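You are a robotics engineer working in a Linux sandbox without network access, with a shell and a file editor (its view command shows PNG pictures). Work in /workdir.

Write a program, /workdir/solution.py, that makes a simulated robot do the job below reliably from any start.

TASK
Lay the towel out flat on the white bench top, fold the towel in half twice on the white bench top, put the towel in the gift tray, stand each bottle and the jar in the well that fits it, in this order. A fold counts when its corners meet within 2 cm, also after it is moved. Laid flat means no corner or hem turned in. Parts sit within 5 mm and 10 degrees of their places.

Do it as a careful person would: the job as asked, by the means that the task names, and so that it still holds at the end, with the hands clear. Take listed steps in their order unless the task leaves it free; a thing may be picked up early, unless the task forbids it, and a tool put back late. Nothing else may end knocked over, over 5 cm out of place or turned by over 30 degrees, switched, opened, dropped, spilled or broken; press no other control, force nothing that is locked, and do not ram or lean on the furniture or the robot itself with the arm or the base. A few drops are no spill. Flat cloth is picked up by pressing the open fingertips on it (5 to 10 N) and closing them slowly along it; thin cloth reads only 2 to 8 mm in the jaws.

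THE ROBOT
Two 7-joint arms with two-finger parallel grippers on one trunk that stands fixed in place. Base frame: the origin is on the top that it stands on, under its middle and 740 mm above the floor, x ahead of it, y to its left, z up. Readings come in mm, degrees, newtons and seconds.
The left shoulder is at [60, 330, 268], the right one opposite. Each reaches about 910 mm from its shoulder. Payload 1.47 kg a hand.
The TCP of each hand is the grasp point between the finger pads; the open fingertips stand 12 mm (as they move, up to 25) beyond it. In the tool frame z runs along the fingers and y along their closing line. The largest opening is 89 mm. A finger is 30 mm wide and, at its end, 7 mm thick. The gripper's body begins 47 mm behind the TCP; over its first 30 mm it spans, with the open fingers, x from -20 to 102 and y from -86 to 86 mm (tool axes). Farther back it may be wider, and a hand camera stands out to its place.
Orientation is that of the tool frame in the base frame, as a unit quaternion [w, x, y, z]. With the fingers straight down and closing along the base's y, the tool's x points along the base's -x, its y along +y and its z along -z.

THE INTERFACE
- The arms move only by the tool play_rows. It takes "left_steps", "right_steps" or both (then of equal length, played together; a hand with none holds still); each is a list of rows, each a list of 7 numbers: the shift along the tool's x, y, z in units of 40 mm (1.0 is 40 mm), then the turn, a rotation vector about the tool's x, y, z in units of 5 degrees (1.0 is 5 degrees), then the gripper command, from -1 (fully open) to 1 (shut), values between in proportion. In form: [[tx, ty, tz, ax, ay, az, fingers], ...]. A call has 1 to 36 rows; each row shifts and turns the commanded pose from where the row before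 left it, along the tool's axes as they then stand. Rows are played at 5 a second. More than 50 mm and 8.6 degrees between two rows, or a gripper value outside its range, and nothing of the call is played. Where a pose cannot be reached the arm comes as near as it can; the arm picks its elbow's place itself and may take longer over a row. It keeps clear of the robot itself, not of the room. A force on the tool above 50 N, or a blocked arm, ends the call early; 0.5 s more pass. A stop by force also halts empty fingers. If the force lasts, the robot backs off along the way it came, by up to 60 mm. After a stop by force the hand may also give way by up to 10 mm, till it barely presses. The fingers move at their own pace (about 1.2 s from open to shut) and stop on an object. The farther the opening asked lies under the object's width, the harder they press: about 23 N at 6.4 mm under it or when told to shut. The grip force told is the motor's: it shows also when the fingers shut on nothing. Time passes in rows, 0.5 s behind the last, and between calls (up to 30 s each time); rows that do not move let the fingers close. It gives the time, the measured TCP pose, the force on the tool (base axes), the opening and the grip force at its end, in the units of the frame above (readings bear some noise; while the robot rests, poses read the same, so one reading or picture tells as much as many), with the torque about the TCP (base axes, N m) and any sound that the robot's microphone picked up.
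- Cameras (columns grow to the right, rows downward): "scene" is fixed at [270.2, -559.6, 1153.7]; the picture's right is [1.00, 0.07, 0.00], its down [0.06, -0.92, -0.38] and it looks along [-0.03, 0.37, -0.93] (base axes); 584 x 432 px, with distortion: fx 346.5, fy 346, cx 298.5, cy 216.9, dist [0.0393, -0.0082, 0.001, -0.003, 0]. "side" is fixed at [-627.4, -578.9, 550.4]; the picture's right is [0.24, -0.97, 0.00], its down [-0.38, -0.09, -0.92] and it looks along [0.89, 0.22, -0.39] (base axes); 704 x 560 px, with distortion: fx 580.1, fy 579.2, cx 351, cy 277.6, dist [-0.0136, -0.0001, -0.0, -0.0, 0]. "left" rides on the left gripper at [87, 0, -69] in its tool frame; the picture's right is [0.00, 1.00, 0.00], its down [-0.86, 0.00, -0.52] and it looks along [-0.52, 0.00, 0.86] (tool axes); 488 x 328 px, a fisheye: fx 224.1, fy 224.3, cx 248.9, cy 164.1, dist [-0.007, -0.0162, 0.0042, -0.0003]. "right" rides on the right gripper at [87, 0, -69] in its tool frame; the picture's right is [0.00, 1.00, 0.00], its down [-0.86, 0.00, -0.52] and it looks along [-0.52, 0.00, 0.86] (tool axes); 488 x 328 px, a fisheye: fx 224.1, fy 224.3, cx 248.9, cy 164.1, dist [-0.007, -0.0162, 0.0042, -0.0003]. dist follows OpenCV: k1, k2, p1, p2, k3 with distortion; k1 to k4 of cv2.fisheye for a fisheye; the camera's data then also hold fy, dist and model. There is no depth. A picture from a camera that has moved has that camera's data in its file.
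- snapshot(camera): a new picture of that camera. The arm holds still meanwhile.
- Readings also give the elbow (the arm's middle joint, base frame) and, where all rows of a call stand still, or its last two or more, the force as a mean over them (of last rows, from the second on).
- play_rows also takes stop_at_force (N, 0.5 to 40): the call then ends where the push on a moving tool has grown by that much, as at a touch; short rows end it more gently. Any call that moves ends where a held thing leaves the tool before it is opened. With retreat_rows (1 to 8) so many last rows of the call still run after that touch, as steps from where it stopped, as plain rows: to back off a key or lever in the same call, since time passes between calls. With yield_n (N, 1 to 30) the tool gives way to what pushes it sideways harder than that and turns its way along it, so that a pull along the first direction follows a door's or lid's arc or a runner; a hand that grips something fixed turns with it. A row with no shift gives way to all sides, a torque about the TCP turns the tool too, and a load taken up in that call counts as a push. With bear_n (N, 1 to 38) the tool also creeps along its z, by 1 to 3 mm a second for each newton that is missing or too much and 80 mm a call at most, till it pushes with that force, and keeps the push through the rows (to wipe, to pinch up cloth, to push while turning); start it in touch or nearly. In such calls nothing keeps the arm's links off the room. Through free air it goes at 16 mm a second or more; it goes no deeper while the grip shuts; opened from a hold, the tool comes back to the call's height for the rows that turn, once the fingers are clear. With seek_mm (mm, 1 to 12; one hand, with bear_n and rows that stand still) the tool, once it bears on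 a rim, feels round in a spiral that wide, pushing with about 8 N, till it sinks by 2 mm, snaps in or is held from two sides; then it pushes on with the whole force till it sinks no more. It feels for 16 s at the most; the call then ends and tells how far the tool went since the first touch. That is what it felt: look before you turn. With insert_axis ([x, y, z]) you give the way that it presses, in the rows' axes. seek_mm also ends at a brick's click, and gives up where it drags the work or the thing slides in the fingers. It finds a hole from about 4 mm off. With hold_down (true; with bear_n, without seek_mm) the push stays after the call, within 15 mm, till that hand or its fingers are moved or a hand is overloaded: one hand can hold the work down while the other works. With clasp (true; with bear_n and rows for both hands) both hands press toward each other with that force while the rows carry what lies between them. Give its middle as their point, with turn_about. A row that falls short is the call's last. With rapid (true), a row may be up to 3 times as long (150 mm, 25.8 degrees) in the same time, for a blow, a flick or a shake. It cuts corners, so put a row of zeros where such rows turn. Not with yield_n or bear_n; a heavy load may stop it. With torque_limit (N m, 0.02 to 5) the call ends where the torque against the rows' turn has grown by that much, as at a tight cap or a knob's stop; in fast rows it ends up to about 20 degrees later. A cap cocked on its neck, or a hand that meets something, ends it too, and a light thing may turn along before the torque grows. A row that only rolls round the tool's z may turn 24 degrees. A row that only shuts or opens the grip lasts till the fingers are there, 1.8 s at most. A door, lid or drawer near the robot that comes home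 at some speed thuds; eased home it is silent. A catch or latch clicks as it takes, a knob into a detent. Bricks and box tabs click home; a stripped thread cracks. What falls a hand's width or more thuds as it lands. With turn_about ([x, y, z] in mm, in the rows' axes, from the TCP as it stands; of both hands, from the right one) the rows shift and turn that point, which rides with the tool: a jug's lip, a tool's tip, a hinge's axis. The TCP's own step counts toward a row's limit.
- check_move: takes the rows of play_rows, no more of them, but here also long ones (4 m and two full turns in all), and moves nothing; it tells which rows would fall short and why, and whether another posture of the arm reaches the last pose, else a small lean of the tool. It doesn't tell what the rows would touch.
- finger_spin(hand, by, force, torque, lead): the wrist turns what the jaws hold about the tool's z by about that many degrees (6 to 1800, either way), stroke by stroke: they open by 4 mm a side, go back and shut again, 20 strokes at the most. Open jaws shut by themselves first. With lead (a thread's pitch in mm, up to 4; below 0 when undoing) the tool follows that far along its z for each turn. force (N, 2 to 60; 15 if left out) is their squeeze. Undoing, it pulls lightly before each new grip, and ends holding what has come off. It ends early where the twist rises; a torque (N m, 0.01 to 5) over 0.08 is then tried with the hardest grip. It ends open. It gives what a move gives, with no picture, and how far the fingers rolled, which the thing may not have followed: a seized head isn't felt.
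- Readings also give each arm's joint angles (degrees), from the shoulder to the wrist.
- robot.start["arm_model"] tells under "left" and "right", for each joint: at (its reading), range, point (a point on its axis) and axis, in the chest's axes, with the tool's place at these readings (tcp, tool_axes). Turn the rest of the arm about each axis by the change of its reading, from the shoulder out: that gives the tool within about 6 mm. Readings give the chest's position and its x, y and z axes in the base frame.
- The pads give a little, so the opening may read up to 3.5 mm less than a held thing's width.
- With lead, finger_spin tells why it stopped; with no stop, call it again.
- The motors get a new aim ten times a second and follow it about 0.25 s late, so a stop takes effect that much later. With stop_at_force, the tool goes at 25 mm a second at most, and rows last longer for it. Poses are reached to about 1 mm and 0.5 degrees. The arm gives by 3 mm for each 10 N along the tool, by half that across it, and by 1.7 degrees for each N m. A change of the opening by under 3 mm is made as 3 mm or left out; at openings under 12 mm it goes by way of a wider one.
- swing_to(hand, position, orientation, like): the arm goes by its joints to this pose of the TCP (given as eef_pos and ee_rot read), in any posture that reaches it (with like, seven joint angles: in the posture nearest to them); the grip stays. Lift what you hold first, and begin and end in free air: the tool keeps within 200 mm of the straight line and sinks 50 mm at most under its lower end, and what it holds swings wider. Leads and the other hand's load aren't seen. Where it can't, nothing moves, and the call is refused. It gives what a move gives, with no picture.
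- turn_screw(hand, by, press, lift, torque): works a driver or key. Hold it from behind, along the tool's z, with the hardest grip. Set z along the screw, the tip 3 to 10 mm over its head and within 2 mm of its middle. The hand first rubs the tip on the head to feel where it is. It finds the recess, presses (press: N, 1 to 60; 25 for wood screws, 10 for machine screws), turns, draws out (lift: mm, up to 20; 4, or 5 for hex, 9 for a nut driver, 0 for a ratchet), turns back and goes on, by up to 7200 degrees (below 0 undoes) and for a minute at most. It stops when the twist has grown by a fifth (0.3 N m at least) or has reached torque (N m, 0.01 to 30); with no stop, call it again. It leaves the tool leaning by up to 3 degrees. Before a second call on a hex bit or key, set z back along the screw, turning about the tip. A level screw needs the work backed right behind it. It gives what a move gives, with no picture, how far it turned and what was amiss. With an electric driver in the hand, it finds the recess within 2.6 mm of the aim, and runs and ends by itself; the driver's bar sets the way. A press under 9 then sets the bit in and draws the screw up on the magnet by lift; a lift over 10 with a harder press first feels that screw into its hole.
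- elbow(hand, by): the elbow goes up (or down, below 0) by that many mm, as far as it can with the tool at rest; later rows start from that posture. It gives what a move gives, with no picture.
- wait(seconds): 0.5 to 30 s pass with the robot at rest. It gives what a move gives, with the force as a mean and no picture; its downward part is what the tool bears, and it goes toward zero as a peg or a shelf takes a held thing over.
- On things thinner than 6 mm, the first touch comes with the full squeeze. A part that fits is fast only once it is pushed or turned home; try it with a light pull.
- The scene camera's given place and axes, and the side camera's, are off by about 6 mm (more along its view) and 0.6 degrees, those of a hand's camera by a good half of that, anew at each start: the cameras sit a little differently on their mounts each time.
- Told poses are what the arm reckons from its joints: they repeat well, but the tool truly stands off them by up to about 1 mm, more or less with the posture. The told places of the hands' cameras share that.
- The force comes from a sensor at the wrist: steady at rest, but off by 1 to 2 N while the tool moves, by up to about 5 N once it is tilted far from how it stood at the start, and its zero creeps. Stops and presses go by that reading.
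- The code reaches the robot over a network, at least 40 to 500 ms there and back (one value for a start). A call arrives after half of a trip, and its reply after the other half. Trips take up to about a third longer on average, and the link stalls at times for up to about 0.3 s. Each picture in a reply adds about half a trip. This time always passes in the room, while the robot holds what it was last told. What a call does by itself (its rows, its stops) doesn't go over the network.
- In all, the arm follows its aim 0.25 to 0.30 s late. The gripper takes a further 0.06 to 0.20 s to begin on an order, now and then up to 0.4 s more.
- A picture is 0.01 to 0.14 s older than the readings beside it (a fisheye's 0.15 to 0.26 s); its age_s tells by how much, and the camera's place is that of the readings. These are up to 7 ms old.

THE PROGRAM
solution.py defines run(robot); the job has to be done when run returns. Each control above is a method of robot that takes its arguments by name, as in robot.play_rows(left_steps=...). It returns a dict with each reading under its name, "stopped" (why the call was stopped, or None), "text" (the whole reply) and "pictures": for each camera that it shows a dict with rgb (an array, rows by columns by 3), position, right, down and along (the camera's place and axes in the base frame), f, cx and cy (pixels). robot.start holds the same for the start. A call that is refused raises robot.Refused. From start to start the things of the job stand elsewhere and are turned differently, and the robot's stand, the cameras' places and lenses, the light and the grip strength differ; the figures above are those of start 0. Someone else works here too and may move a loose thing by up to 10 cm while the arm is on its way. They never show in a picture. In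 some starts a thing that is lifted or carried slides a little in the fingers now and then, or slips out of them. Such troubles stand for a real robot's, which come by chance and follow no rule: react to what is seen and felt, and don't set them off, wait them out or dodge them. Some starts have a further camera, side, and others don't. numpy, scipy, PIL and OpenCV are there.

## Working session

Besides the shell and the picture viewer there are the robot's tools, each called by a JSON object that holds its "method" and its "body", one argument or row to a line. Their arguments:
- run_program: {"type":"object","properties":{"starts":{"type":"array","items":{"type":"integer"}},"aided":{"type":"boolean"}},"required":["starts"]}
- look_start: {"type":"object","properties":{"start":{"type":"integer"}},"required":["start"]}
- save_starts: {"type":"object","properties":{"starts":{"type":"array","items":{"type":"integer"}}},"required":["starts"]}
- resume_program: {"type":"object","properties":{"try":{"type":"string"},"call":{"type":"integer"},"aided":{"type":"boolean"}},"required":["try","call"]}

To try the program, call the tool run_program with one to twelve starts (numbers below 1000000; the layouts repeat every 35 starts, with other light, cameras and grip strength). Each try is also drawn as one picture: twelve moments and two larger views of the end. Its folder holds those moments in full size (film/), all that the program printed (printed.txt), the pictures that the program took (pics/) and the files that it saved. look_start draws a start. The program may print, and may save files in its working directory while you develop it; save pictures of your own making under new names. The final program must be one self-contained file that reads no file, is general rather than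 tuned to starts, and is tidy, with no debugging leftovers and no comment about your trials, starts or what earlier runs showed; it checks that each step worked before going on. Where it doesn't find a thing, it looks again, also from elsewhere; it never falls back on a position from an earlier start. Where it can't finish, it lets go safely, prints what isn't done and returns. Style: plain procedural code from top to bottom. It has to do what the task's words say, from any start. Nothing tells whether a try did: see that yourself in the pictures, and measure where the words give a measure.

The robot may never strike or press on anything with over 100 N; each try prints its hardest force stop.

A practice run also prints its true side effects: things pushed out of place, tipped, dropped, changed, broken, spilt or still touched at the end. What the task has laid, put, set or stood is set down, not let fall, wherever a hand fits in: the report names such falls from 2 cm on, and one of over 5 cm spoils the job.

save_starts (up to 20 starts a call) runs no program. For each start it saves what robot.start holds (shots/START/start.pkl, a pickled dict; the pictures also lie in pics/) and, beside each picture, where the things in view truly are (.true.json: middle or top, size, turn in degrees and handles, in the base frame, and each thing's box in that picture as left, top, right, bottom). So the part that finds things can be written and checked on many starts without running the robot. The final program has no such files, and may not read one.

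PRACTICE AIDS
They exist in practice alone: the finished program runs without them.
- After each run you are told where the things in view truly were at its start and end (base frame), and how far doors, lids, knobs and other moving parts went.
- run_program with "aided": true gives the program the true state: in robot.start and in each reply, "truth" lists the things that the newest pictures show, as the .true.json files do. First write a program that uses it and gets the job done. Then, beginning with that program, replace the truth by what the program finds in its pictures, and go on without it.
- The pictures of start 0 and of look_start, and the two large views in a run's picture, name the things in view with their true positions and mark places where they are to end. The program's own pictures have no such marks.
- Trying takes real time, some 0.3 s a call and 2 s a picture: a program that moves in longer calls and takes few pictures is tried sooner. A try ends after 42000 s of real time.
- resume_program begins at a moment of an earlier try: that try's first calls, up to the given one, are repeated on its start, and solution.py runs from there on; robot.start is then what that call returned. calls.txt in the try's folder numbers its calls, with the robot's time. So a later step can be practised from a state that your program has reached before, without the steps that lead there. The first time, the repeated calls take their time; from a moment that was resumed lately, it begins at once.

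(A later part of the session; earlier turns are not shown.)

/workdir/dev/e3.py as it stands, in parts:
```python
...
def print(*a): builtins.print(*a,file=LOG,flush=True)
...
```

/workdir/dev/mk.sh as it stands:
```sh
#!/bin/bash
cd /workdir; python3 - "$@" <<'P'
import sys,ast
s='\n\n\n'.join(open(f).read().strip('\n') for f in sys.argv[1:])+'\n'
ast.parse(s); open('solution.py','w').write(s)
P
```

```bash
cd /workdir && cat src/p8_containers.py
```

```text
# ---------------------------------------------------------------- finding the containers

PIVOT = (23.0, 36.0)    # the point of a leaning container that is over its well's middle: from its foot, and its height


def well_of(name):
    return np.array([*to_base(known["tray"], *known["wells"][name]), known["tray"][2] + 90])


def floors_under(name, point):
    """The heights on which a container may rest at a point: its well, the bench, or else the block, towel or bay."""
    along, across = to_frame(known["tray"], point)
    if np.linalg.norm(point[:2] - well_of(name)[:2]) < 6:
        return [TRAY_FLOOR]
    if abs(along) > TRAY_SHAPE[0] / 2 + 10 or abs(across) > TRAY_SIDE + 10:
        return [0.0]
    return [TRAY_HEIGHT] if along > BAY_END else [TRAY_HEIGHT, TRAY_FLOOR + 2]


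def leaning(name, cap):
    """The state of a container that leans out of its well with its cap over a point, or None if that is too far."""
    kind, off = CONTAINERS[name], cap[:2] - well_of(name)[:2]
    sine = np.linalg.norm(off) / (kind["height"] - kind["skirt"] / 2 - PIVOT[0])
    if sine > 1.1:
        return None
    return {"frame": np.array([*cap[:2], heading(off)]), "floor": TRAY_HEIGHT, "lying": 0,
            "lean": np.degrees(np.arcsin(min(sine, 0.8)))}


def container_in(pic, name, near, floors):
    """A container's frame, the height of what it rests on, its width if it lies and its lean if it leans, or None."""
    for floor in floors:
        frame = cap_in(pic, name, near, 200, floor)
        if frame is not None:
            return {"frame": frame, "floor": floor, "lying": 0}
    frame, width = lying_in(pic, name, near, 200, floors[0])
    cap = cap_in(pic, name, near, 30, TRAY_FLOOR, rough=True)
    tilted = None if cap is None else leaning(name, cap)
    wedged = tilted and CONTAINERS[name]["height"] <= CONTAINERS[name]["body"][0]
    return {"frame": frame, "floor": floors[0], "lying": width} if width and not wedged else tilted


def stands_upright(pic, name, found):
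    """Whether a picture from aside puts a container's cap at the same place, as it does only at the height assumed."""
    seen = cap_in(pic, name, found["frame"][:2], 40, found["floor"])
    return found["floor"] <= TRAY_FLOOR if seen is None else np.linalg.norm((seen - found["frame"])[:2]) < 5


def look_at_container(name, point):
    """How a container near a point stands or lies, seen from close above it, or None. Its neighbours are noted too."""
    for _ in range(3):
        aside = leaning(name, point) and look_at_tray()
        floors, yaws = floors_under(name, point), bearing("right", point) + np.arange(-150, 151, 30)
        pic = look_down(point[:2], floors[0] + CONTAINERS[name]["height"] + 200, yaws, ["right"])[1]
        for other, found in known["containers"].items():
            if other != name and not found["lying"] and not found["floor"]:
                seen = cap_in(pic, other, found["frame"][:2], 130)
                if seen is not None and np.linalg.norm(seen[:2] - pic["position"][:2]) < 170:
                    found["frame"] = seen
        found = container_in(pic, name, point[:2], floors)
        if not found:
            return None
        if np.linalg.norm(found["frame"][:2] - point[:2]) < 20 and floors_under(name, found["frame"]) == floors:
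            if not aside or found["lying"] or found["floor"] == TRAY_FLOOR and in_its_well(name):
                return found
            states = (container_in(pic, name, point[:2], [floor]) for floor in floors)
            upright = (state for state in states if state and not state["lying"] and stands_upright(aside, name, state))
            return next(upright, None) or leaning(name, found["frame"])
        point = found["frame"]
    return None


def container_guesses(name):
    """Places where a container may be: where it was, then what the fixed camera and views from above show."""
    if name in known["containers"]:
        yield known["containers"][name]["frame"]
    for view in None, (0, -200), None, (0, 60), (-220, -130), (170, -150), None, (-220, 60), (0, 350), (-420, -130):
        if view is None:
            pic, point, half = picture("scene"), known["bench"][:2], 760
        else:
            point, half = to_base(known["tray"], *view), 330
            pic = look_down(point, 430, bearing("right", point) + np.arange(-120, 121, 40), ["right"])[1]
        yield cap_in(pic, name, point, half, rough=True)
        yield lying_in(pic, name, point, half)[0]


def find_container(name):
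    """Note how a container stands or lies. False if it is not to be seen."""
    for guess in container_guesses(name):
        found = None if guess is None else look_at_container(name, guess)
        if found:
            known["containers"][name] = found
            return True
    known["containers"].pop(name, None)
    return False


def in_its_well(name):
    found = known["containers"].get(name)
    return bool(found) and found["floor"] == TRAY_FLOOR and not found["lying"]


# ---------------------------------------------------------------- planning how to take a container
# A plan has the grip, the width between the jaws, how far the container reaches under the TCP (hold) and round it, the
# hand's turn at the well (seat) and a spare pose on the bench. With no seat, it is set down there to be taken anew.

HAND_RISE = 120.0       # a hand raised by this much from a grip passes over the containers
CARRY_FOOT = 44.0       # the height of a carried container's foot, unless another is in its way
JAW_PLAY = 16.0         # how much wider than a container the jaws are opened
RIGHTING = (-25, 65)    # the hand's pitch when it takes a lying container and when it has stood it up


def hand_points(gap):
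    """Points all over the fingers, their links, the body, the camera and the wrist, in the tool frame."""
    boxes = [(-15, 15, gap / 2, gap / 2 + 12, -15, 25), (-16, 16, gap / 2, gap / 2 + 28, -47, -15),
             (-20, 20, 0, 86, -77, -47), (20, 102, 0, 30, -90, -47), (-45, 45, 0, 45, -280, -77)]
    points = np.array([point for box in boxes for point in itertools.product(
        *(np.linspace(low, high, min(int((high - low) / 15) + 2, 7)) for low, high in zip(box[::2], box[1::2])))])
    return np.vstack([points, points * [1, -1, 1]])


def off_the_column(p, radius=260):
    """A pose of the right hand, moved forward if it is nearer to its column than this."""
    x, y = SHOULDER["right"][:2]
    return np.array([max(p[0], x + np.sqrt(radius ** 2 - (p[1] - y) ** 2)), *p[1:]]) if abs(p[1] - y) < radius else p


def others_than(name):
    """The other containers as upright cylinders: middle, radius and the height of the top."""
    for other, found in known["containers"].items():
        sizes = CONTAINERS[other]["body"][0], CONTAINERS[other]["height"]
        breadth, height = sizes[::-1] if found["lying"] else sizes
        if other != name:
            yield found["frame"][:2], breadth / 2 + 2, found["floor"] + height


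def margin_at(name, p, width):
    """How far the right hand, open round a container, stays from the limits of reach, the tray and the others."""
    above, points = at_height(p, p[2] + HAND_RISE), p[:3] + hand_points(width + JAW_PLAY) @ tool_axes(p[3:]).T
    along, across = to_frame(known["tray"], points)
    off_tray = np.max([abs(along) - TRAY_SHAPE[0] / 2, abs(across) - TRAY_SIDE, points[:, 2] - TRAY_HEIGHT], axis=0)
    sideways = abs(np.sin(np.radians(p[3] - bearing("right", p))))
    return min(way_margin({"right": [p, above, off_the_column(above)]}),
               np.linalg.norm(p[:2] - SHOULDER["right"][:2]) - 90 - 65 * sideways, 5 * off_tray.min(),
               *(np.maximum(np.linalg.norm(points[:, :2] - middle, axis=1) - radius, points[:, 2] - top).min()
                 for middle, radius, top in others_than(name)))


def free_spot(name):
    """A frame beside the tray, near a container, at which the hand can both take it lying and stand it up."""
    def worth(frame):
        room = [margin_at(name, pose(frame, 38, frame[2], pitch), 46) for pitch in RIGHTING]
        room += [np.linalg.norm(frame[:2] - middle) - radius - 60 for middle, radius, _ in others_than(name)]
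        return min(20, *room) - np.linalg.norm(frame[:2] - known["containers"][name]["frame"][:2]) / 40

    points = [to_base(known["tray"], along, across)
              for across in (-185, 220, 320) for along in (-100, -30, 40, 110, 220)]
    frames = [np.array([*point, bearing("right", point) + turn]) for point in points for turn in (105, -105)]
    return max(frames, key=worth)


def over_well(well, turn, hold, pitch):
    return pose(well, TRAY_FLOOR + hold, unwound("right", well, well[2] + turn), pitch)


def plans_for_standing(name):
    def width_at(turn):
        return kind["body"][0] if is_round(name) else abs(direction(turn)) @ kind["body"][1::-1]

    kind, found, well, spot = CONTAINERS[name], known["containers"][name], well_of(name), free_spot(name)
    point = found["frame"][:2]
    for pitch in (0, -12, 12, -24, 24, -33):
        hold = kind["grip"] + 15 * abs(np.sin(np.radians(pitch)))
        seats = {turn: margin_at(name, over_well(well, turn, hold, pitch), width_at(turn))
                 for turn in range(0, 360, 15 if is_round(name) else 90)}
        spare = max((pose(spot, hold, bearing("right", spot) + turn, pitch) for turn in (0, 45, -45, 90, -90)),
                    key=lambda p: min(margin_at(name, p, 46), 15))
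        for turn in range(0, 360, 15):
            grip = pose(point, found["floor"] + hold, unwound("right", point, found["frame"][2] + turn), pitch)
            margin = margin_at(name, grip, width_at(turn))
            cost = abs(pitch) / 5 + width_at(turn) / 6 + abs(grip[3] - bearing("right", point)) / 100
            plan = {"grip": grip, "width": width_at(turn), "hold": hold, "round": 24, "spare": spare}
            yield {**plan, "margin": margin, "cost": cost + 40, "seat": None}
            if turn in seats:
                seat = max((other for other in seats if is_round(name) or (other - turn) % 180 == 0),
                           key=lambda other: min(seats[other], 15) - abs(wrap(2 * other)) / 90
                           - abs(unwound("right", well, well[2] + other) - grip[3]) / 200)
                yield {**plan, "margin": min(margin, seats[seat]), "cost": cost, "seat": seat}


def plans_for_lying(name):
    """Plans that stand a lying container up or, where there is no room for that, lay it down on the free bench."""
    kind, found, spot = CONTAINERS[name], known["containers"][name], free_spot(name)
    frame, height = found["frame"], max(32, kind["body"][1] / 2 + 14)
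    hands = [(0, RIGHTING[0]), *itertools.product((0, 180), (0, 15, -15))]
    for (turn, pitch), off in itertools.product(hands, (0, 20, -20)):
        if abs(off) < kind["height"] / 4:
            righting = pitch == RIGHTING[0]
            point = to_base(frame, off + 10 * righting, 0)
            grip = pose(point, 0.88 * found["floor"] + height, unwound("right", point, frame[2] + turn), pitch)
            spare = pose(spot, kind["height"] / 2 + off + 10, spot[2], RIGHTING[1]) if righting \
                else pose(spot, height, unwound("right", spot, spot[2] + turn), pitch)
            yield {"grip": grip, "width": found["lying"], "hold": max(spare[2], height), "round": 70, "spare": spare,
                   "seat": None, "margin": margin_at(name, grip, found["lying"]), "cost": abs(off) / 4 - 30 * righting}


def plans_for_leaning(name):
    """Plans that take a container out of the well in which it leans and stand it upright on the free bench."""
    kind, found, spot = CONTAINERS[name], known["containers"][name], free_spot(name)
    toward, (up, out) = found["frame"][2], (kind["grip"] - PIVOT[0]) * direction(found["lean"])
    point = well_of(name)[:2] + out * direction(toward)
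    for (turn, sense), part in itertools.product(((0, 1), (180, -1)), (0, 0.5, 1)):
        grip = pose(point, PIVOT[1] + up, unwound("right", point, toward + turn), -sense * part * found["lean"])
        spare = pose(spot, kind["grip"], unwound("right", spot, spot[2] + turn), grip[4] + sense * found["lean"])
        yield {"grip": grip, "width": kind["body"][0], "hold": kind["grip"] + 10, "round": 50, "spare": spare,
               "seat": None, "margin": margin_at(name, grip, kind["body"][0]), "cost": -5 * part}


def has_fallen(name):
    return bool(known["containers"][name]["lying"] or "lean" in known["containers"][name])


def plans_for(name):
    """The plans by which a container can be taken, the best first."""
    found = known["containers"][name]
    planner = plans_for_lying if found["lying"] else plans_for_leaning if "lean" in found else plans_for_standing
    plans = [plan for plan in planner(name) if plan["margin"] > -5]
    return sorted(plans, key=lambda plan: plan["cost"] - min(plan["margin"], 15))


def readiness(name):
    """0 if a container cannot be taken, 1 if it must be set aside, 2 if it can go to its well, 3 if it has fallen."""
    return max((3 if has_fallen(name) else 1 + (plan["seat"] is not None) for plan in plans_for(name)), default=0)


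# ---------------------------------------------------------------- standing the containers in their wells

def still_held(name):
    return gap_of("right") > max(CONTAINERS[name]["body"][1] - 5, known["gap"]["right"] + 2)


def cap_depth(pic, name):
    """How far under the TCP a picture shows the lower edge of a held container's cap. Sliding makes it grow."""
    kind, hand = CONTAINERS[name], pose_of("right")
    depths = kind["grip"] + kind["skirt"] - kind["height"] + np.arange(-6, 40, 0.5)
    face = np.tile(to_base(hand[[0, 1, 3]], kind["cap"][0] / 2, np.arange(-6, 7)), (len(depths), 1, 1))
    colour = sample(pic, tint(pic, kind["colour"]), face, hand[2] - depths[:, None, None]).max(1)
    ended = colour < 0.35 * np.maximum.accumulate(colour) - 0.05
    return depths[ended].min(initial=depths[-1])


def take_container(name, plans):
    """Grip a container by the first of these plans that the arm can follow, and lift it. Returns that plan, or None."""
    kind, found = CONTAINERS[name], known["containers"][name]
    for plan in plans[:12]:
        grip = plan["grip"]
        hover, above = at_height(grip, found["floor"] + kind["height"] + 48), at_height(grip, grip[2] + HAND_RISE)
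        travel({"right": off_the_column(above)}, {"right": WIDEST})
        if reachable("right", [above, hover, grip]):
            break
    else:
        raise Trouble(f"the {name} is out of reach")
    go({"right": [above, hover]})
    top = found["floor"] + kind["height"]
    taken = has_fallen(name) or cap_colour(picture("right"), name, grid(found["frame"], 8, 2), top).mean() > 0.7
    if taken:
        go({"right": [hover] * 2}, {"right": plan["width"] + JAW_PLAY})
        move({"right": [grip]}, step=10, stop_at_force=3)
        taken = pose_of("right")[2] < grip[2] + 8
    if taken:
        set_fingers({"right": kind["body"][1] - 7}, 6)
        taken = still_held(name) and (plan["seat"] is None or abs(gap_of("right") - plan["width"] + 1) < 4)
        if not taken:
            set_fingers({"right": plan["width"] + JAW_PLAY}, 3)
    held = pose_of("right")
    if taken:
        cap = cap_depth(picture("right"), name)
        go({"right": [at_height(held, held[2] + 20)]}, step=15)
        return {**plan, "ahead": to_frame(held[[0, 1, 3]], found["frame"])[0], "cap": cap}
    go({"right": [at_height(held, above[2]), off_the_column(above)]}, step=25)
    return None


def carry(name, plan, stops):
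    """Carry a container through these poses, no higher than it and the hand need to pass over the other containers."""
    way = in_rows({"right": [pose_of("right")] * 2 + stops}, 25)["right"]
    load = np.column_stack([plan["round"] * direction(np.arange(0, 360, 30)).T, np.full(12, -plan["hold"])])
    heights = np.full(len(way), plan["hold"] + CARRY_FOOT)
    for k, p in enumerate(way):
        points = np.vstack([hand_points(plan["width"]) @ tool_axes(p[3:]).T, load, load * [0.5, 0.5, 1]])
        for middle, radius, top in others_than(name):
            near = points[np.linalg.norm(p[:2] + points[:, :2] - middle, axis=1) < radius + 12]
            heights[k] = max(heights[k], top + 15 - near[:, 2].min(initial=np.inf))
    way[:, 2] = maximum_filter1d(heights, 3)
    go({"right": list(way)}, step=26)


def way_round_tray(goal):
    """The right hand's stops on its way to a pose beyond the wells: off its column, then along the tray's side."""
    start = off_the_column(pose_of("right"))
    along, across = to_frame(known["tray"], start)
    corner = pose(to_base(known["tray"], WELLS_ALONG + 70, 145 * np.sign(across)), *goal[2:])
    needed = abs(across) > 90 and along < WELLS_ALONG + 60 and way_margin({"right": [corner]}) > 5
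    return [start, corner, goal] if needed else [start, goal]


def held_as_taken(pic, name, plan):
    return still_held(name) and cap_depth(pic, name) < plan["cap"] + 6


def look_at_well(name, plan):
    """Carry a container past the tray's end and see that its well is where it was. False if it slid on the way."""
    for _ in range(3):
        well = well_of(name)
        view = over_well(well, plan["seat"], plan["hold"] + CARRY_FOOT, plan["grip"][4])
        camera = view[:3] + tool_axes(view[3:]) @ CAMERA_ON_TOOL
        ahead = (camera[2] - TRAY_HEIGHT) * np.tan(np.radians(view[4] - 8))
        view[:2] += well[:2] - camera[:2] - ahead * direction(view[3])
        view[:2] += 75 * np.sin(np.radians(known["tray"][2] - view[3])) * direction(view[3] + 90)
        views = [view + part * np.array([*(well[:2] - view[:2]), 0, 0, 0, 0]) for part in (0, 0.3, 0.6, 1)]
        carry(name, plan, way_round_tray(next((p for p in views if way_margin({"right": [p]}) > 5), views[-1])))
        pic = picture("right")
        if not held_as_taken(pic, name, plan):
            return False
        seen = well_in(pic, name)
        if seen is not None and np.linalg.norm(seen[:2] - well[:2]) < 4.5:
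            break
        go({"right": [at_height(pose_of("right"), 260)]}, step=25)
        frame = tray_in(picture("right"), known["tray"][:2], 330)
        known["tray"] = search_tray() if frame is None else frame
    return True


def seat_container(name, plan):
    """Lower a held container into its well, feeling for it if need be. True if it went in; it is then let go."""
    if not look_at_well(name, plan):
        return False
    seated, tray = over_well(well_of(name), plan["seat"], plan["hold"], plan["grip"][4]), known["tray"]
    seated[:2] -= plan["ahead"] * direction(seated[3])
    beyond = to_frame(tray, pose_of("right"))[0] - WELLS_ALONG
    carry(name, plan, [pose(seated[:2] + off * direction(tray[2]), *seated[2:]) for off in (beyond, min(beyond, 30))])
    if not held_as_taken(picture("right"), name, plan):
        return False
    carry(name, plan, [seated])
    if still_held(name):
        move({"right": [at_height(seated, seated[2] - 4)]}, step=4, stop_at_force=3)
    if 8 < pose_of("right")[2] - seated[2] < 24 and held_as_taken(picture("right"), name, plan):
        down = -tool_axes(seated[3:])[2]
        play({"right": np.tile(pose_of("right"), (5, 1))}, bear_n=8, seek_mm=4, insert_axis=down.tolist())
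    if not still_held(name) or pose_of("right")[2] > seated[2] + 8:
        return False
    known["containers"][name] = {"frame": well_of(name), "floor": TRAY_FLOOR, "lying": 0}
    set_fingers({"right": gap_of("right") + JAW_PLAY}, 4)
    return True


def set_aside(name, plan):
    """Set a held container down on the free bench."""
    spare = plan["spare"]
    carry(name, plan, [off_the_column(pose_of("right")), spare])
    if still_held(name):
        move({"right": [at_height(spare, spare[2] - 12)]}, step=5, stop_at_force=3)
        known["containers"][name] = {"frame": spare[[0, 1, 3]], "floor": 0.0, "lying": 0}
        set_fingers({"right": gap_of("right") + JAW_PLAY}, 4)


def transfer(name, plans):
    """Take a container, bring it to its well or else to the free bench, and raise the hand. True if it was taken."""
    plan = take_container(name, plans)
    if plan and plan["seat"] is None:
        set_aside(name, plan)
    elif plan and not seat_container(name, plan) and still_held(name):
        set_aside(name, {**plan, "hold": plan["hold"] + 30})
    go({"right": [at_height(pose_of("right"), max(pose_of("right")[2], 190))]}, step=25)
    return plan is not None


def draw_from_tray(name):
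    """Press the shut fingertips on a container that lies against the tray and draw it away."""
    found = known["containers"][name]
    along, across = to_frame(known["tray"], found["frame"])
    beside = abs(across) - TRAY_SIDE > abs(along) - TRAY_SHAPE[0] / 2
    away = known["tray"][2] + (90 * np.sign(across) if beside else 90 - 90 * np.sign(along))
    point = found["frame"][:2] - 8 * direction(away)
    top = max((pose(point, 80, unwound("right", point, away + turn)) for turn in (0, 180)),
              key=lambda p: margin_at(name, p, 0))
    if way_margin({"right": [top]}) < 0:
        raise Trouble(f"the {name} is out of reach")
    travel({"right": at_height(top, SAFE_Z)}, {"right": 0})
    go({"right": [top]}, step=25)
    move({"right": [at_height(top, 45)]}, step=5, stop_at_force=2)
    top = pose_of("right")
    move({"right": [top, top, pose(point + 45 * direction(away), *top[2:])]}, step=5, bear_n=3)
    go({"right": [at_height(pose_of("right"), SAFE_Z)]}, step=25)


def stand_containers():
    """Stand the containers in their wells, if possible in an order in which none passes over a tall one."""
    look_at_tray()
    for name in reversed(CONTAINERS):
        find_container(name)
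    misses = dict.fromkeys(CONTAINERS, 0)
    for _ in range(20):
        waiting = [name for name in CONTAINERS
                   if name in known["containers"] and not in_its_well(name) and misses[name] < 3]
        if not waiting:
            break
        name = max(waiting, key=readiness)
        if not find_container(name) or in_its_well(name):
            continue
        plans = plans_for(name)
        misses[name] = 0 if plans and transfer(name, plans) else misses[name] + 1
        if not plans and known["containers"][name]["lying"] and not known["containers"][name]["floor"]:
            draw_from_tray(name)
        find_container(name)
    missing = [name for name in CONTAINERS if not in_its_well(name)]
    if missing:
        raise Trouble(f"not in its well: the {' and the '.join(missing)}")
    return True
```

```bash
cd /workdir && dev/mk.sh src/p*.py && awk 'length>120{print FILENAME": "FNR}' solution.py; python3 - <<'P'
import ast,re
s=open('/workdir/solution.py').read()
t=ast.parse(s)
names=[]
for n in t.body:
    if isinstance(n,(ast.FunctionDef,ast.ClassDef)): names.append(n.name)
    elif isinstance(n,ast.Assign):
        for x in n.targets:
            for y in ast.walk(x):
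                if isinstance(y,ast.Name): names.append(y.id)
    elif isinstance(n,(ast.Import,ast.ImportFrom)):
        names+= [a.asname or a.name for a in n.names]
print('unused',[n for n in names if len(re.findall(r'\b'+n+r'\b',s))<2])
print('dups',[n for n in set(names) if names.count(n)>1])
P
python3 -m pyflakes solution.py 2>&1 | head; wc -l solution.py; cp solution.py dev/solution_111.py; cat tools/brief.sh
```

```text
unused []
dups []
python3.13: No module named pyflakes
2002 solution.py
#!/bin/bash
cd /workdir; for d in runs/$1_*; do echo "== $d spreads $(grep -c 'look area' $d/log.txt) wall $(grep -o "wall \[.*\]" $d/joints.txt | tr -d 'wal[],' | awk 'BEGIN{a=999}{if($1<a)a=$1;if($2<a)a=$2}END{print a}')"; grep -E "stagger|False|Trouble|Error|STOP|SHORT|ASIDE|DRAW|fetch|end None|WOUND|NOT reach" $d/log.txt | grep -vE "look area|raise Trouble" | sed 's/np.float64//g; s/, /,/g; s/; the commanded.*//; s/stopped in //' | cut -c1-${W:-130}; done
```

{"method": "run_program", "body": {
  "starts": [244,254,245,246,248,249,250,251,253,255,256,257]
}}

```text
start 244: the program ran to its end; ended at 437 s after 233 calls; force stops 0; side effects: none; picture: runs/111_start244/film.png
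truly, at the start (base frame, mm): towel middle [137.0, 114.0, 20.0], its own corners [[198.0, 91.0, 3.0], [144.0, 203.0, 4.0], [-9.0, 67.0, 3.0], [240.0, 44.0, 23.0]], 27% lying open; white bench top top [262.0, -92.0, 0.0], turned -45.0 degrees; tray top [515.0, -334.0, 5.0], turned -45.0 degrees; round conditioner bottle middle [623.0, -504.0, 44.0], turned 139.0 degrees; small shampoo bottle middle [737.0, -365.0, 51.0], turned -10.0 degrees; small mask jar middle [381.0, -573.0, 23.0], turned -168.0 degrees; gift tray middle [537.0, -311.0, 13.0], turned -45.0 degrees
truly, at the end (base frame, mm): towel middle [514.0, -334.0, 16.0], its own corners [[540.0, -225.0, 30.0], [543.0, -216.0, 20.0], [541.0, -215.0, 14.0], [538.0, -209.0, 9.0]], 26% lying open; white bench top top [262.0, -92.0, 0.0], turned -45.0 degrees; tray top [516.0, -335.0, 5.0], turned -45.0 degrees; round conditioner bottle middle [592.0, -167.0, 49.0], turned 108.0 degrees; small shampoo bottle middle [635.0, -209.0, 56.0], turned -47.0 degrees; small mask jar middle [683.0, -259.0, 28.0], turned -153.0 degrees

start 254: the program ran to its end; ended at 501 s after 232 calls; force stops 0; side effects: none; picture: runs/111_start254/film.png
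truly, at the start (base frame, mm): towel middle [199.0, 30.0, 19.0], its own corners [[236.0, -47.0, 3.0], [250.0, 94.0, 3.0], [53.0, 80.0, 4.0], [234.0, -90.0, 17.0]], 29% lying open; white bench top top [332.0, -163.0, 0.0], turned -45.0 degrees; tray top [585.0, -405.0, 5.0], turned -45.0 degrees; round conditioner bottle middle [701.0, -589.0, 44.0], turned -147.0 degrees; small shampoo bottle middle [752.0, -510.0, 51.0], turned -60.0 degrees; small mask jar middle [515.0, -670.0, 23.0], turned 40.0 degrees; gift tray middle [608.0, -382.0, 13.0], turned -45.0 degrees
truly, at the end (base frame, mm): towel middle [586.0, -407.0, 17.0], its own corners [[609.0, -290.0, 8.0], [609.0, -293.0, 14.0], [615.0, -287.0, 18.0], [604.0, -297.0, 25.0]], 25% lying open; white bench top top [332.0, -163.0, 0.0], turned -45.0 degrees; tray top [587.0, -406.0, 5.0], turned -45.0 degrees; round conditioner bottle middle [660.0, -237.0, 49.0], turned 168.0 degrees; small shampoo bottle middle [703.0, -279.0, 56.0], turned -44.0 degrees; small mask jar middle [755.0, -329.0, 28.0], turned 176.0 degrees

start 245: the program ran to its end; ended at 632 s after 287 calls; force stops 0; side effects: none; picture: runs/111_start245/film.png
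truly, at the start (base frame, mm): towel middle [308.0, 243.0, 20.0], its own corners [[318.0, 175.0, 3.0], [400.0, 269.0, 3.0], [168.0, 341.0, 4.0], [311.0, 125.0, 27.0]], 32% lying open; white bench top top [320.0, -50.0, 0.0], turned -90.0 degrees; tray top [328.0, -400.0, 5.0], turned -90.0 degrees; round conditioner bottle middle [222.0, -576.0, 44.0], turned -48.0 degrees; small shampoo bottle middle [58.0, -514.0, 51.0], turned -62.0 degrees; small mask jar middle [341.0, -605.0, 23.0], turned -178.0 degrees
truly, at the end (base frame, mm): towel middle [327.0, -400.0, 17.0], its own corners [[433.0, -340.0, 19.0], [420.0, -340.0, 25.0], [433.0, -340.0, 8.0], [432.0, -342.0, 13.0]], 25% lying open; white bench top top [320.0, -50.0, 0.0], turned -90.0 degrees; tray top [328.0, -399.0, 5.0], turned -90.0 degrees; round conditioner bottle middle [500.0, -331.0, 49.0], turned -77.0 degrees; small shampoo bottle middle [500.0, -393.0, 56.0], turned -92.0 degrees; small mask jar middle [501.0, -461.0, 28.0], turned 137.0 degrees; gift tray middle [360.0, -399.0, 13.0], turned -90.0 degrees

start 246: the program ran to its end; ended at 675 s after 339 calls; force stops 0; side effects: none; picture: runs/111_start246/film.png
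truly, at the start (base frame, mm): towel middle [343.0, 206.0, 21.0], its own corners [[339.0, 125.0, 3.0], [431.0, 224.0, 3.0], [228.0, 314.0, 3.0], [323.0, 92.0, 18.0]], 30% lying open; white bench top top [320.0, -50.0, 0.0], turned -90.0 degrees; tray top [328.0, -400.0, 5.0], turned -90.0 degrees; round conditioner bottle middle [441.0, -579.0, 44.0], turned -88.0 degrees; small shampoo bottle middle [271.0, -600.0, 51.0], turned 162.0 degrees; small mask jar middle [68.0, -519.0, 23.0], turned 73.0 degrees
truly, at the end (base frame, mm): towel middle [328.0, -400.0, 17.0], its own corners [[429.0, -332.0, 13.0], [426.0, -329.0, 8.0], [422.0, -339.0, 29.0], [434.0, -333.0, 24.0]], 26% lying open; white bench top top [320.0, -50.0, 0.0], turned -90.0 degrees; tray top [327.0, -399.0, 5.0], turned -90.0 degrees; round conditioner bottle middle [499.0, -332.0, 49.0], turned -149.0 degrees; small shampoo bottle middle [500.0, -393.0, 56.0], turned 90.0 degrees; small mask jar middle [498.0, -464.0, 28.0], turned 28.0 degrees; gift tray middle [359.0, -399.0, 13.0], turned -90.0 degrees

start 248: the program ran to its end; ended at 704 s after 325 calls; force stops 0; side effects: none; picture: runs/111_start248/film.png
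truly, at the start (base frame, mm): towel middle [362.0, 227.0, 22.0], its own corners [[327.0, 157.0, 3.0], [436.0, 237.0, 3.0], [309.0, 350.0, 3.0], [362.0, 127.0, 31.0]], 26% lying open; white bench top top [320.0, -50.0, 0.0], turned -90.0 degrees; tray top [328.0, -400.0, 5.0], turned -90.0 degrees; round conditioner bottle middle [480.0, -643.0, 44.0], turned -29.0 degrees; small shampoo bottle middle [244.0, -614.0, 51.0], turned 88.0 degrees; small mask jar middle [76.0, -543.0, 23.0], turned 83.0 degrees
truly, at the end (base frame, mm): towel middle [327.0, -400.0, 16.0], its own corners [[432.0, -337.0, 14.0], [432.0, -333.0, 8.0], [423.0, -337.0, 27.0], [433.0, -335.0, 25.0]], 27% lying open; white bench top top [320.0, -50.0, 0.0], turned -90.0 degrees; tray top [328.0, -400.0, 5.0], turned -90.0 degrees; round conditioner bottle middle [499.0, -334.0, 49.0], turned -166.0 degrees; small shampoo bottle middle [500.0, -393.0, 56.0], turned -90.0 degrees; small mask jar middle [499.0, -464.0, 28.0], turned 83.0 degrees; gift tray middle [360.0, -400.0, 13.0], turned -90.0 degrees

start 249: the program ran to its end; ended at 961 s after 568 calls; force stops 0; side effects: none; picture: runs/111_start249/film.png
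truly, at the start (base frame, mm): towel middle [363.0, 371.0, 19.0], its own corners [[389.0, 316.0, 3.0], [444.0, 416.0, 3.0], [225.0, 452.0, 3.0], [351.0, 237.0, 4.0]], 33% lying open; white bench top top [320.0, 150.0, 0.0], turned -90.0 degrees; tray top [328.0, -200.0, 5.0], turned -90.0 degrees; round conditioner bottle middle [426.0, -450.0, 44.0], turned 12.0 degrees; small shampoo bottle middle [576.0, -286.0, 51.0], turned 63.0 degrees; small mask jar middle [82.0, -226.0, 23.0], turned -134.0 degrees; gift tray middle [360.0, -200.0, 13.0], turned -90.0 degrees
truly, at the end (base frame, mm): towel middle [328.0, -203.0, 17.0], its own corners [[429.0, -139.0, 14.0], [431.0, -136.0, 8.0], [419.0, -141.0, 26.0], [432.0, -135.0, 21.0]], 26% lying open; white bench top top [320.0, 150.0, 0.0], turned -90.0 degrees; tray top [328.0, -202.0, 5.0], turned -90.0 degrees; round conditioner bottle middle [498.0, -135.0, 49.0], turned -63.0 degrees; small shampoo bottle middle [500.0, -194.0, 56.0], turned 91.0 degrees; small mask jar middle [328.0, -388.0, 31.0], turned 141.0 degrees
Not done: standing the bottles and the jar in their wells; keeping the towel folded and in its place (not in its well: the jar).

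start 250: the program ran to its end; ended at 477 s after 246 calls; force stops 0; side effects: none; picture: runs/111_start250/film.png
truly, at the start (base frame, mm): towel middle [287.0, 369.0, 22.0], its own corners [[300.0, 303.0, 3.0], [367.0, 406.0, 3.0], [157.0, 461.0, 3.0], [290.0, 246.0, 22.0]], 29% lying open; white bench top top [320.0, 150.0, 0.0], turned -90.0 degrees; tray top [328.0, -200.0, 5.0], turned -90.0 degrees; round conditioner bottle middle [429.0, -357.0, 44.0], turned -66.0 degrees; small shampoo bottle middle [394.0, -431.0, 51.0], turned -5.0 degrees; small mask jar middle [273.0, -396.0, 23.0], turned 118.0 degrees; gift tray middle [360.0, -200.0, 13.0], turned -90.0 degrees
truly, at the end (base frame, mm): towel middle [326.0, -200.0, 17.0], its own corners [[427.0, -128.0, 8.0], [428.0, -134.0, 13.0], [430.0, -137.0, 19.0], [418.0, -139.0, 30.0]], 26% lying open; white bench top top [320.0, 150.0, 0.0], turned -90.0 degrees; tray top [328.0, -200.0, 5.0], turned -90.0 degrees; round conditioner bottle middle [501.0, -134.0, 49.0], turned -7.0 degrees; small shampoo bottle middle [500.0, -193.0, 56.0], turned -90.0 degrees; small mask jar middle [500.0, -263.0, 28.0], turned 85.0 degrees

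start 251: the program ran to its end; ended at 796 s after 408 calls; force stops 0; side effects: none; picture: runs/111_start251/film.png
truly, at the start (base frame, mm): towel middle [294.0, 435.0, 21.0], its own corners [[304.0, 374.0, 3.0], [376.0, 472.0, 3.0], [191.0, 531.0, 3.0], [293.0, 311.0, 19.0]], 29% lying open; white bench top top [320.0, 150.0, 0.0], turned -90.0 degrees; tray top [328.0, -200.0, 5.0], turned -90.0 degrees; round conditioner bottle middle [555.0, -405.0, 44.0], turned -63.0 degrees; small shampoo bottle middle [310.0, -354.0, 51.0], turned 33.0 degrees; small mask jar middle [55.0, -176.0, 23.0], turned 53.0 degrees; gift tray middle [360.0, -200.0, 13.0], turned -90.0 degrees
truly, at the end (base frame, mm): towel middle [326.0, -202.0, 16.0], its own corners [[432.0, -136.0, 8.0], [431.0, -139.0, 13.0], [431.0, -138.0, 19.0], [416.0, -145.0, 32.0]], 26% lying open; white bench top top [320.0, 150.0, 0.0], turned -90.0 degrees; tray top [328.0, -200.0, 5.0], turned -90.0 degrees; round conditioner bottle middle [500.0, -133.0, 49.0], turned -138.0 degrees; small shampoo bottle middle [500.0, -195.0, 56.0], turned -90.0 degrees; small mask jar middle [31.0, -99.0, 23.0], turned 54.0 degrees
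Not done: standing the bottles and the jar in their wells; keeping the towel folded and in its place (not in its well: the jar).

start 253: the program ran to its end; ended at 498 s after 272 calls; force stops 0; side effects: none; picture: runs/111_start253/film.png
truly, at the start (base frame, mm): towel middle [360.0, 309.0, 20.0], its own corners [[383.0, 256.0, 3.0], [437.0, 364.0, 3.0], [189.0, 365.0, 4.0], [379.0, 187.0, 10.0]], 33% lying open; white bench top top [320.0, 150.0, 0.0], turned -90.0 degrees; tray top [328.0, -200.0, 5.0], turned -90.0 degrees; round conditioner bottle middle [216.0, -357.0, 44.0], turned -5.0 degrees; small shampoo bottle middle [426.0, -423.0, 51.0], turned -136.0 degrees; small mask jar middle [330.0, -387.0, 23.0], turned -105.0 degrees; gift tray middle [360.0, -200.0, 13.0], turned -90.0 degrees
truly, at the end (base frame, mm): towel middle [327.0, -202.0, 17.0], its own corners [[431.0, -138.0, 8.0], [431.0, -140.0, 13.0], [432.0, -139.0, 19.0], [418.0, -145.0, 32.0]], 25% lying open; white bench top top [320.0, 150.0, 0.0], turned -90.0 degrees; tray top [328.0, -201.0, 5.0], turned -90.0 degrees; round conditioner bottle middle [502.0, -135.0, 49.0], turned -80.0 degrees; small shampoo bottle middle [500.0, -195.0, 56.0], turned -89.0 degrees; small mask jar middle [501.0, -266.0, 28.0], turned 136.0 degrees

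start 255: the program ran to its end; ended at 548 s after 283 calls; force stops 0; side effects: none; picture: runs/111_start255/film.png
truly, at the start (base frame, mm): towel middle [265.0, 341.0, 21.0], its own corners [[268.0, 257.0, 3.0], [357.0, 360.0, 4.0], [165.0, 452.0, 3.0], [229.0, 219.0, 17.0]], 28% lying open; white bench top top [320.0, 150.0, 0.0], turned -90.0 degrees; tray top [328.0, -200.0, 5.0], turned -90.0 degrees; round conditioner bottle middle [411.0, -377.0, 44.0], turned 1.0 degrees; small shampoo bottle middle [289.0, -393.0, 51.0], turned -80.0 degrees; small mask jar middle [201.0, -412.0, 23.0], turned -58.0 degrees
truly, at the end (base frame, mm): towel middle [326.0, -200.0, 16.0], its own corners [[433.0, -136.0, 19.0], [418.0, -140.0, 25.0], [427.0, -132.0, 8.0], [430.0, -138.0, 13.0]], 26% lying open; white bench top top [320.0, 150.0, 0.0], turned -90.0 degrees; tray top [328.0, -200.0, 5.0], turned -90.0 degrees; round conditioner bottle middle [500.0, -133.0, 49.0], turned -74.0 degrees; small shampoo bottle middle [501.0, -195.0, 56.0], turned -90.0 degrees; small mask jar middle [499.0, -264.0, 28.0], turned -118.0 degrees

start 256: the program ran to its end; ended at 930 s after 393 calls; force stops 0; side effects: none; picture: runs/111_start256/film.png
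truly, at the start (base frame, mm): towel middle [310.0, 239.0, 20.0], its own corners [[343.0, 174.0, 3.0], [371.0, 303.0, 3.0], [135.0, 247.0, 5.0], [367.0, 141.0, 28.0]], 32% lying open; white bench top top [320.0, 50.0, 0.0], turned -90.0 degrees; tray top [328.0, -300.0, 5.0], turned -90.0 degrees; round conditioner bottle middle [333.0, -504.0, 44.0], turned -27.0 degrees; small shampoo bottle middle [166.0, -488.0, 51.0], turned -117.0 degrees; small mask jar middle [202.0, -560.0, 23.0], turned -24.0 degrees
truly, at the end (base frame, mm): towel middle [328.0, -300.0, 17.0], its own corners [[424.0, -237.0, 36.0], [433.0, -236.0, 19.0], [433.0, -240.0, 14.0], [432.0, -235.0, 8.0]], 26% lying open; white bench top top [320.0, 50.0, 0.0], turned -90.0 degrees; tray top [328.0, -300.0, 5.0], turned -90.0 degrees; round conditioner bottle middle [500.0, -234.0, 49.0], turned -87.0 degrees; small shampoo bottle middle [501.0, -295.0, 56.0], turned -91.0 degrees; small mask jar middle [500.0, -363.0, 28.0], turned -60.0 degrees

start 257: the program ran to its end; ended at 624 s after 313 calls; force stops 0; side effects: none; picture: runs/111_start257/film.png
truly, at the start (base frame, mm): towel middle [368.0, 357.0, 21.0], its own corners [[393.0, 301.0, 3.0], [444.0, 408.0, 5.0], [223.0, 407.0, 3.0], [402.0, 242.0, 22.0]], 30% lying open; white bench top top [320.0, 150.0, 0.0], turned -90.0 degrees; tray top [328.0, -200.0, 5.0], turned -90.0 degrees; round conditioner bottle middle [333.0, -428.0, 44.0], turned 117.0 degrees; small shampoo bottle middle [507.0, -384.0, 51.0], turned 97.0 degrees; small mask jar middle [419.0, -396.0, 23.0], turned 87.0 degrees; gift tray middle [360.0, -200.0, 13.0], turned -90.0 degrees
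truly, at the end (base frame, mm): towel middle [326.0, -201.0, 17.0], its own corners [[432.0, -137.0, 18.0], [418.0, -141.0, 26.0], [430.0, -136.0, 8.0], [432.0, -140.0, 13.0]], 26% lying open; white bench top top [320.0, 150.0, 0.0], turned -90.0 degrees; tray top [328.0, -200.0, 5.0], turned -90.0 degrees; round conditioner bottle middle [500.0, -134.0, 49.0], turned 44.0 degrees; small shampoo bottle middle [500.0, -194.0, 56.0], turned 89.0 degrees; small mask jar middle [499.0, -264.0, 28.0], turned 103.0 degrees
```

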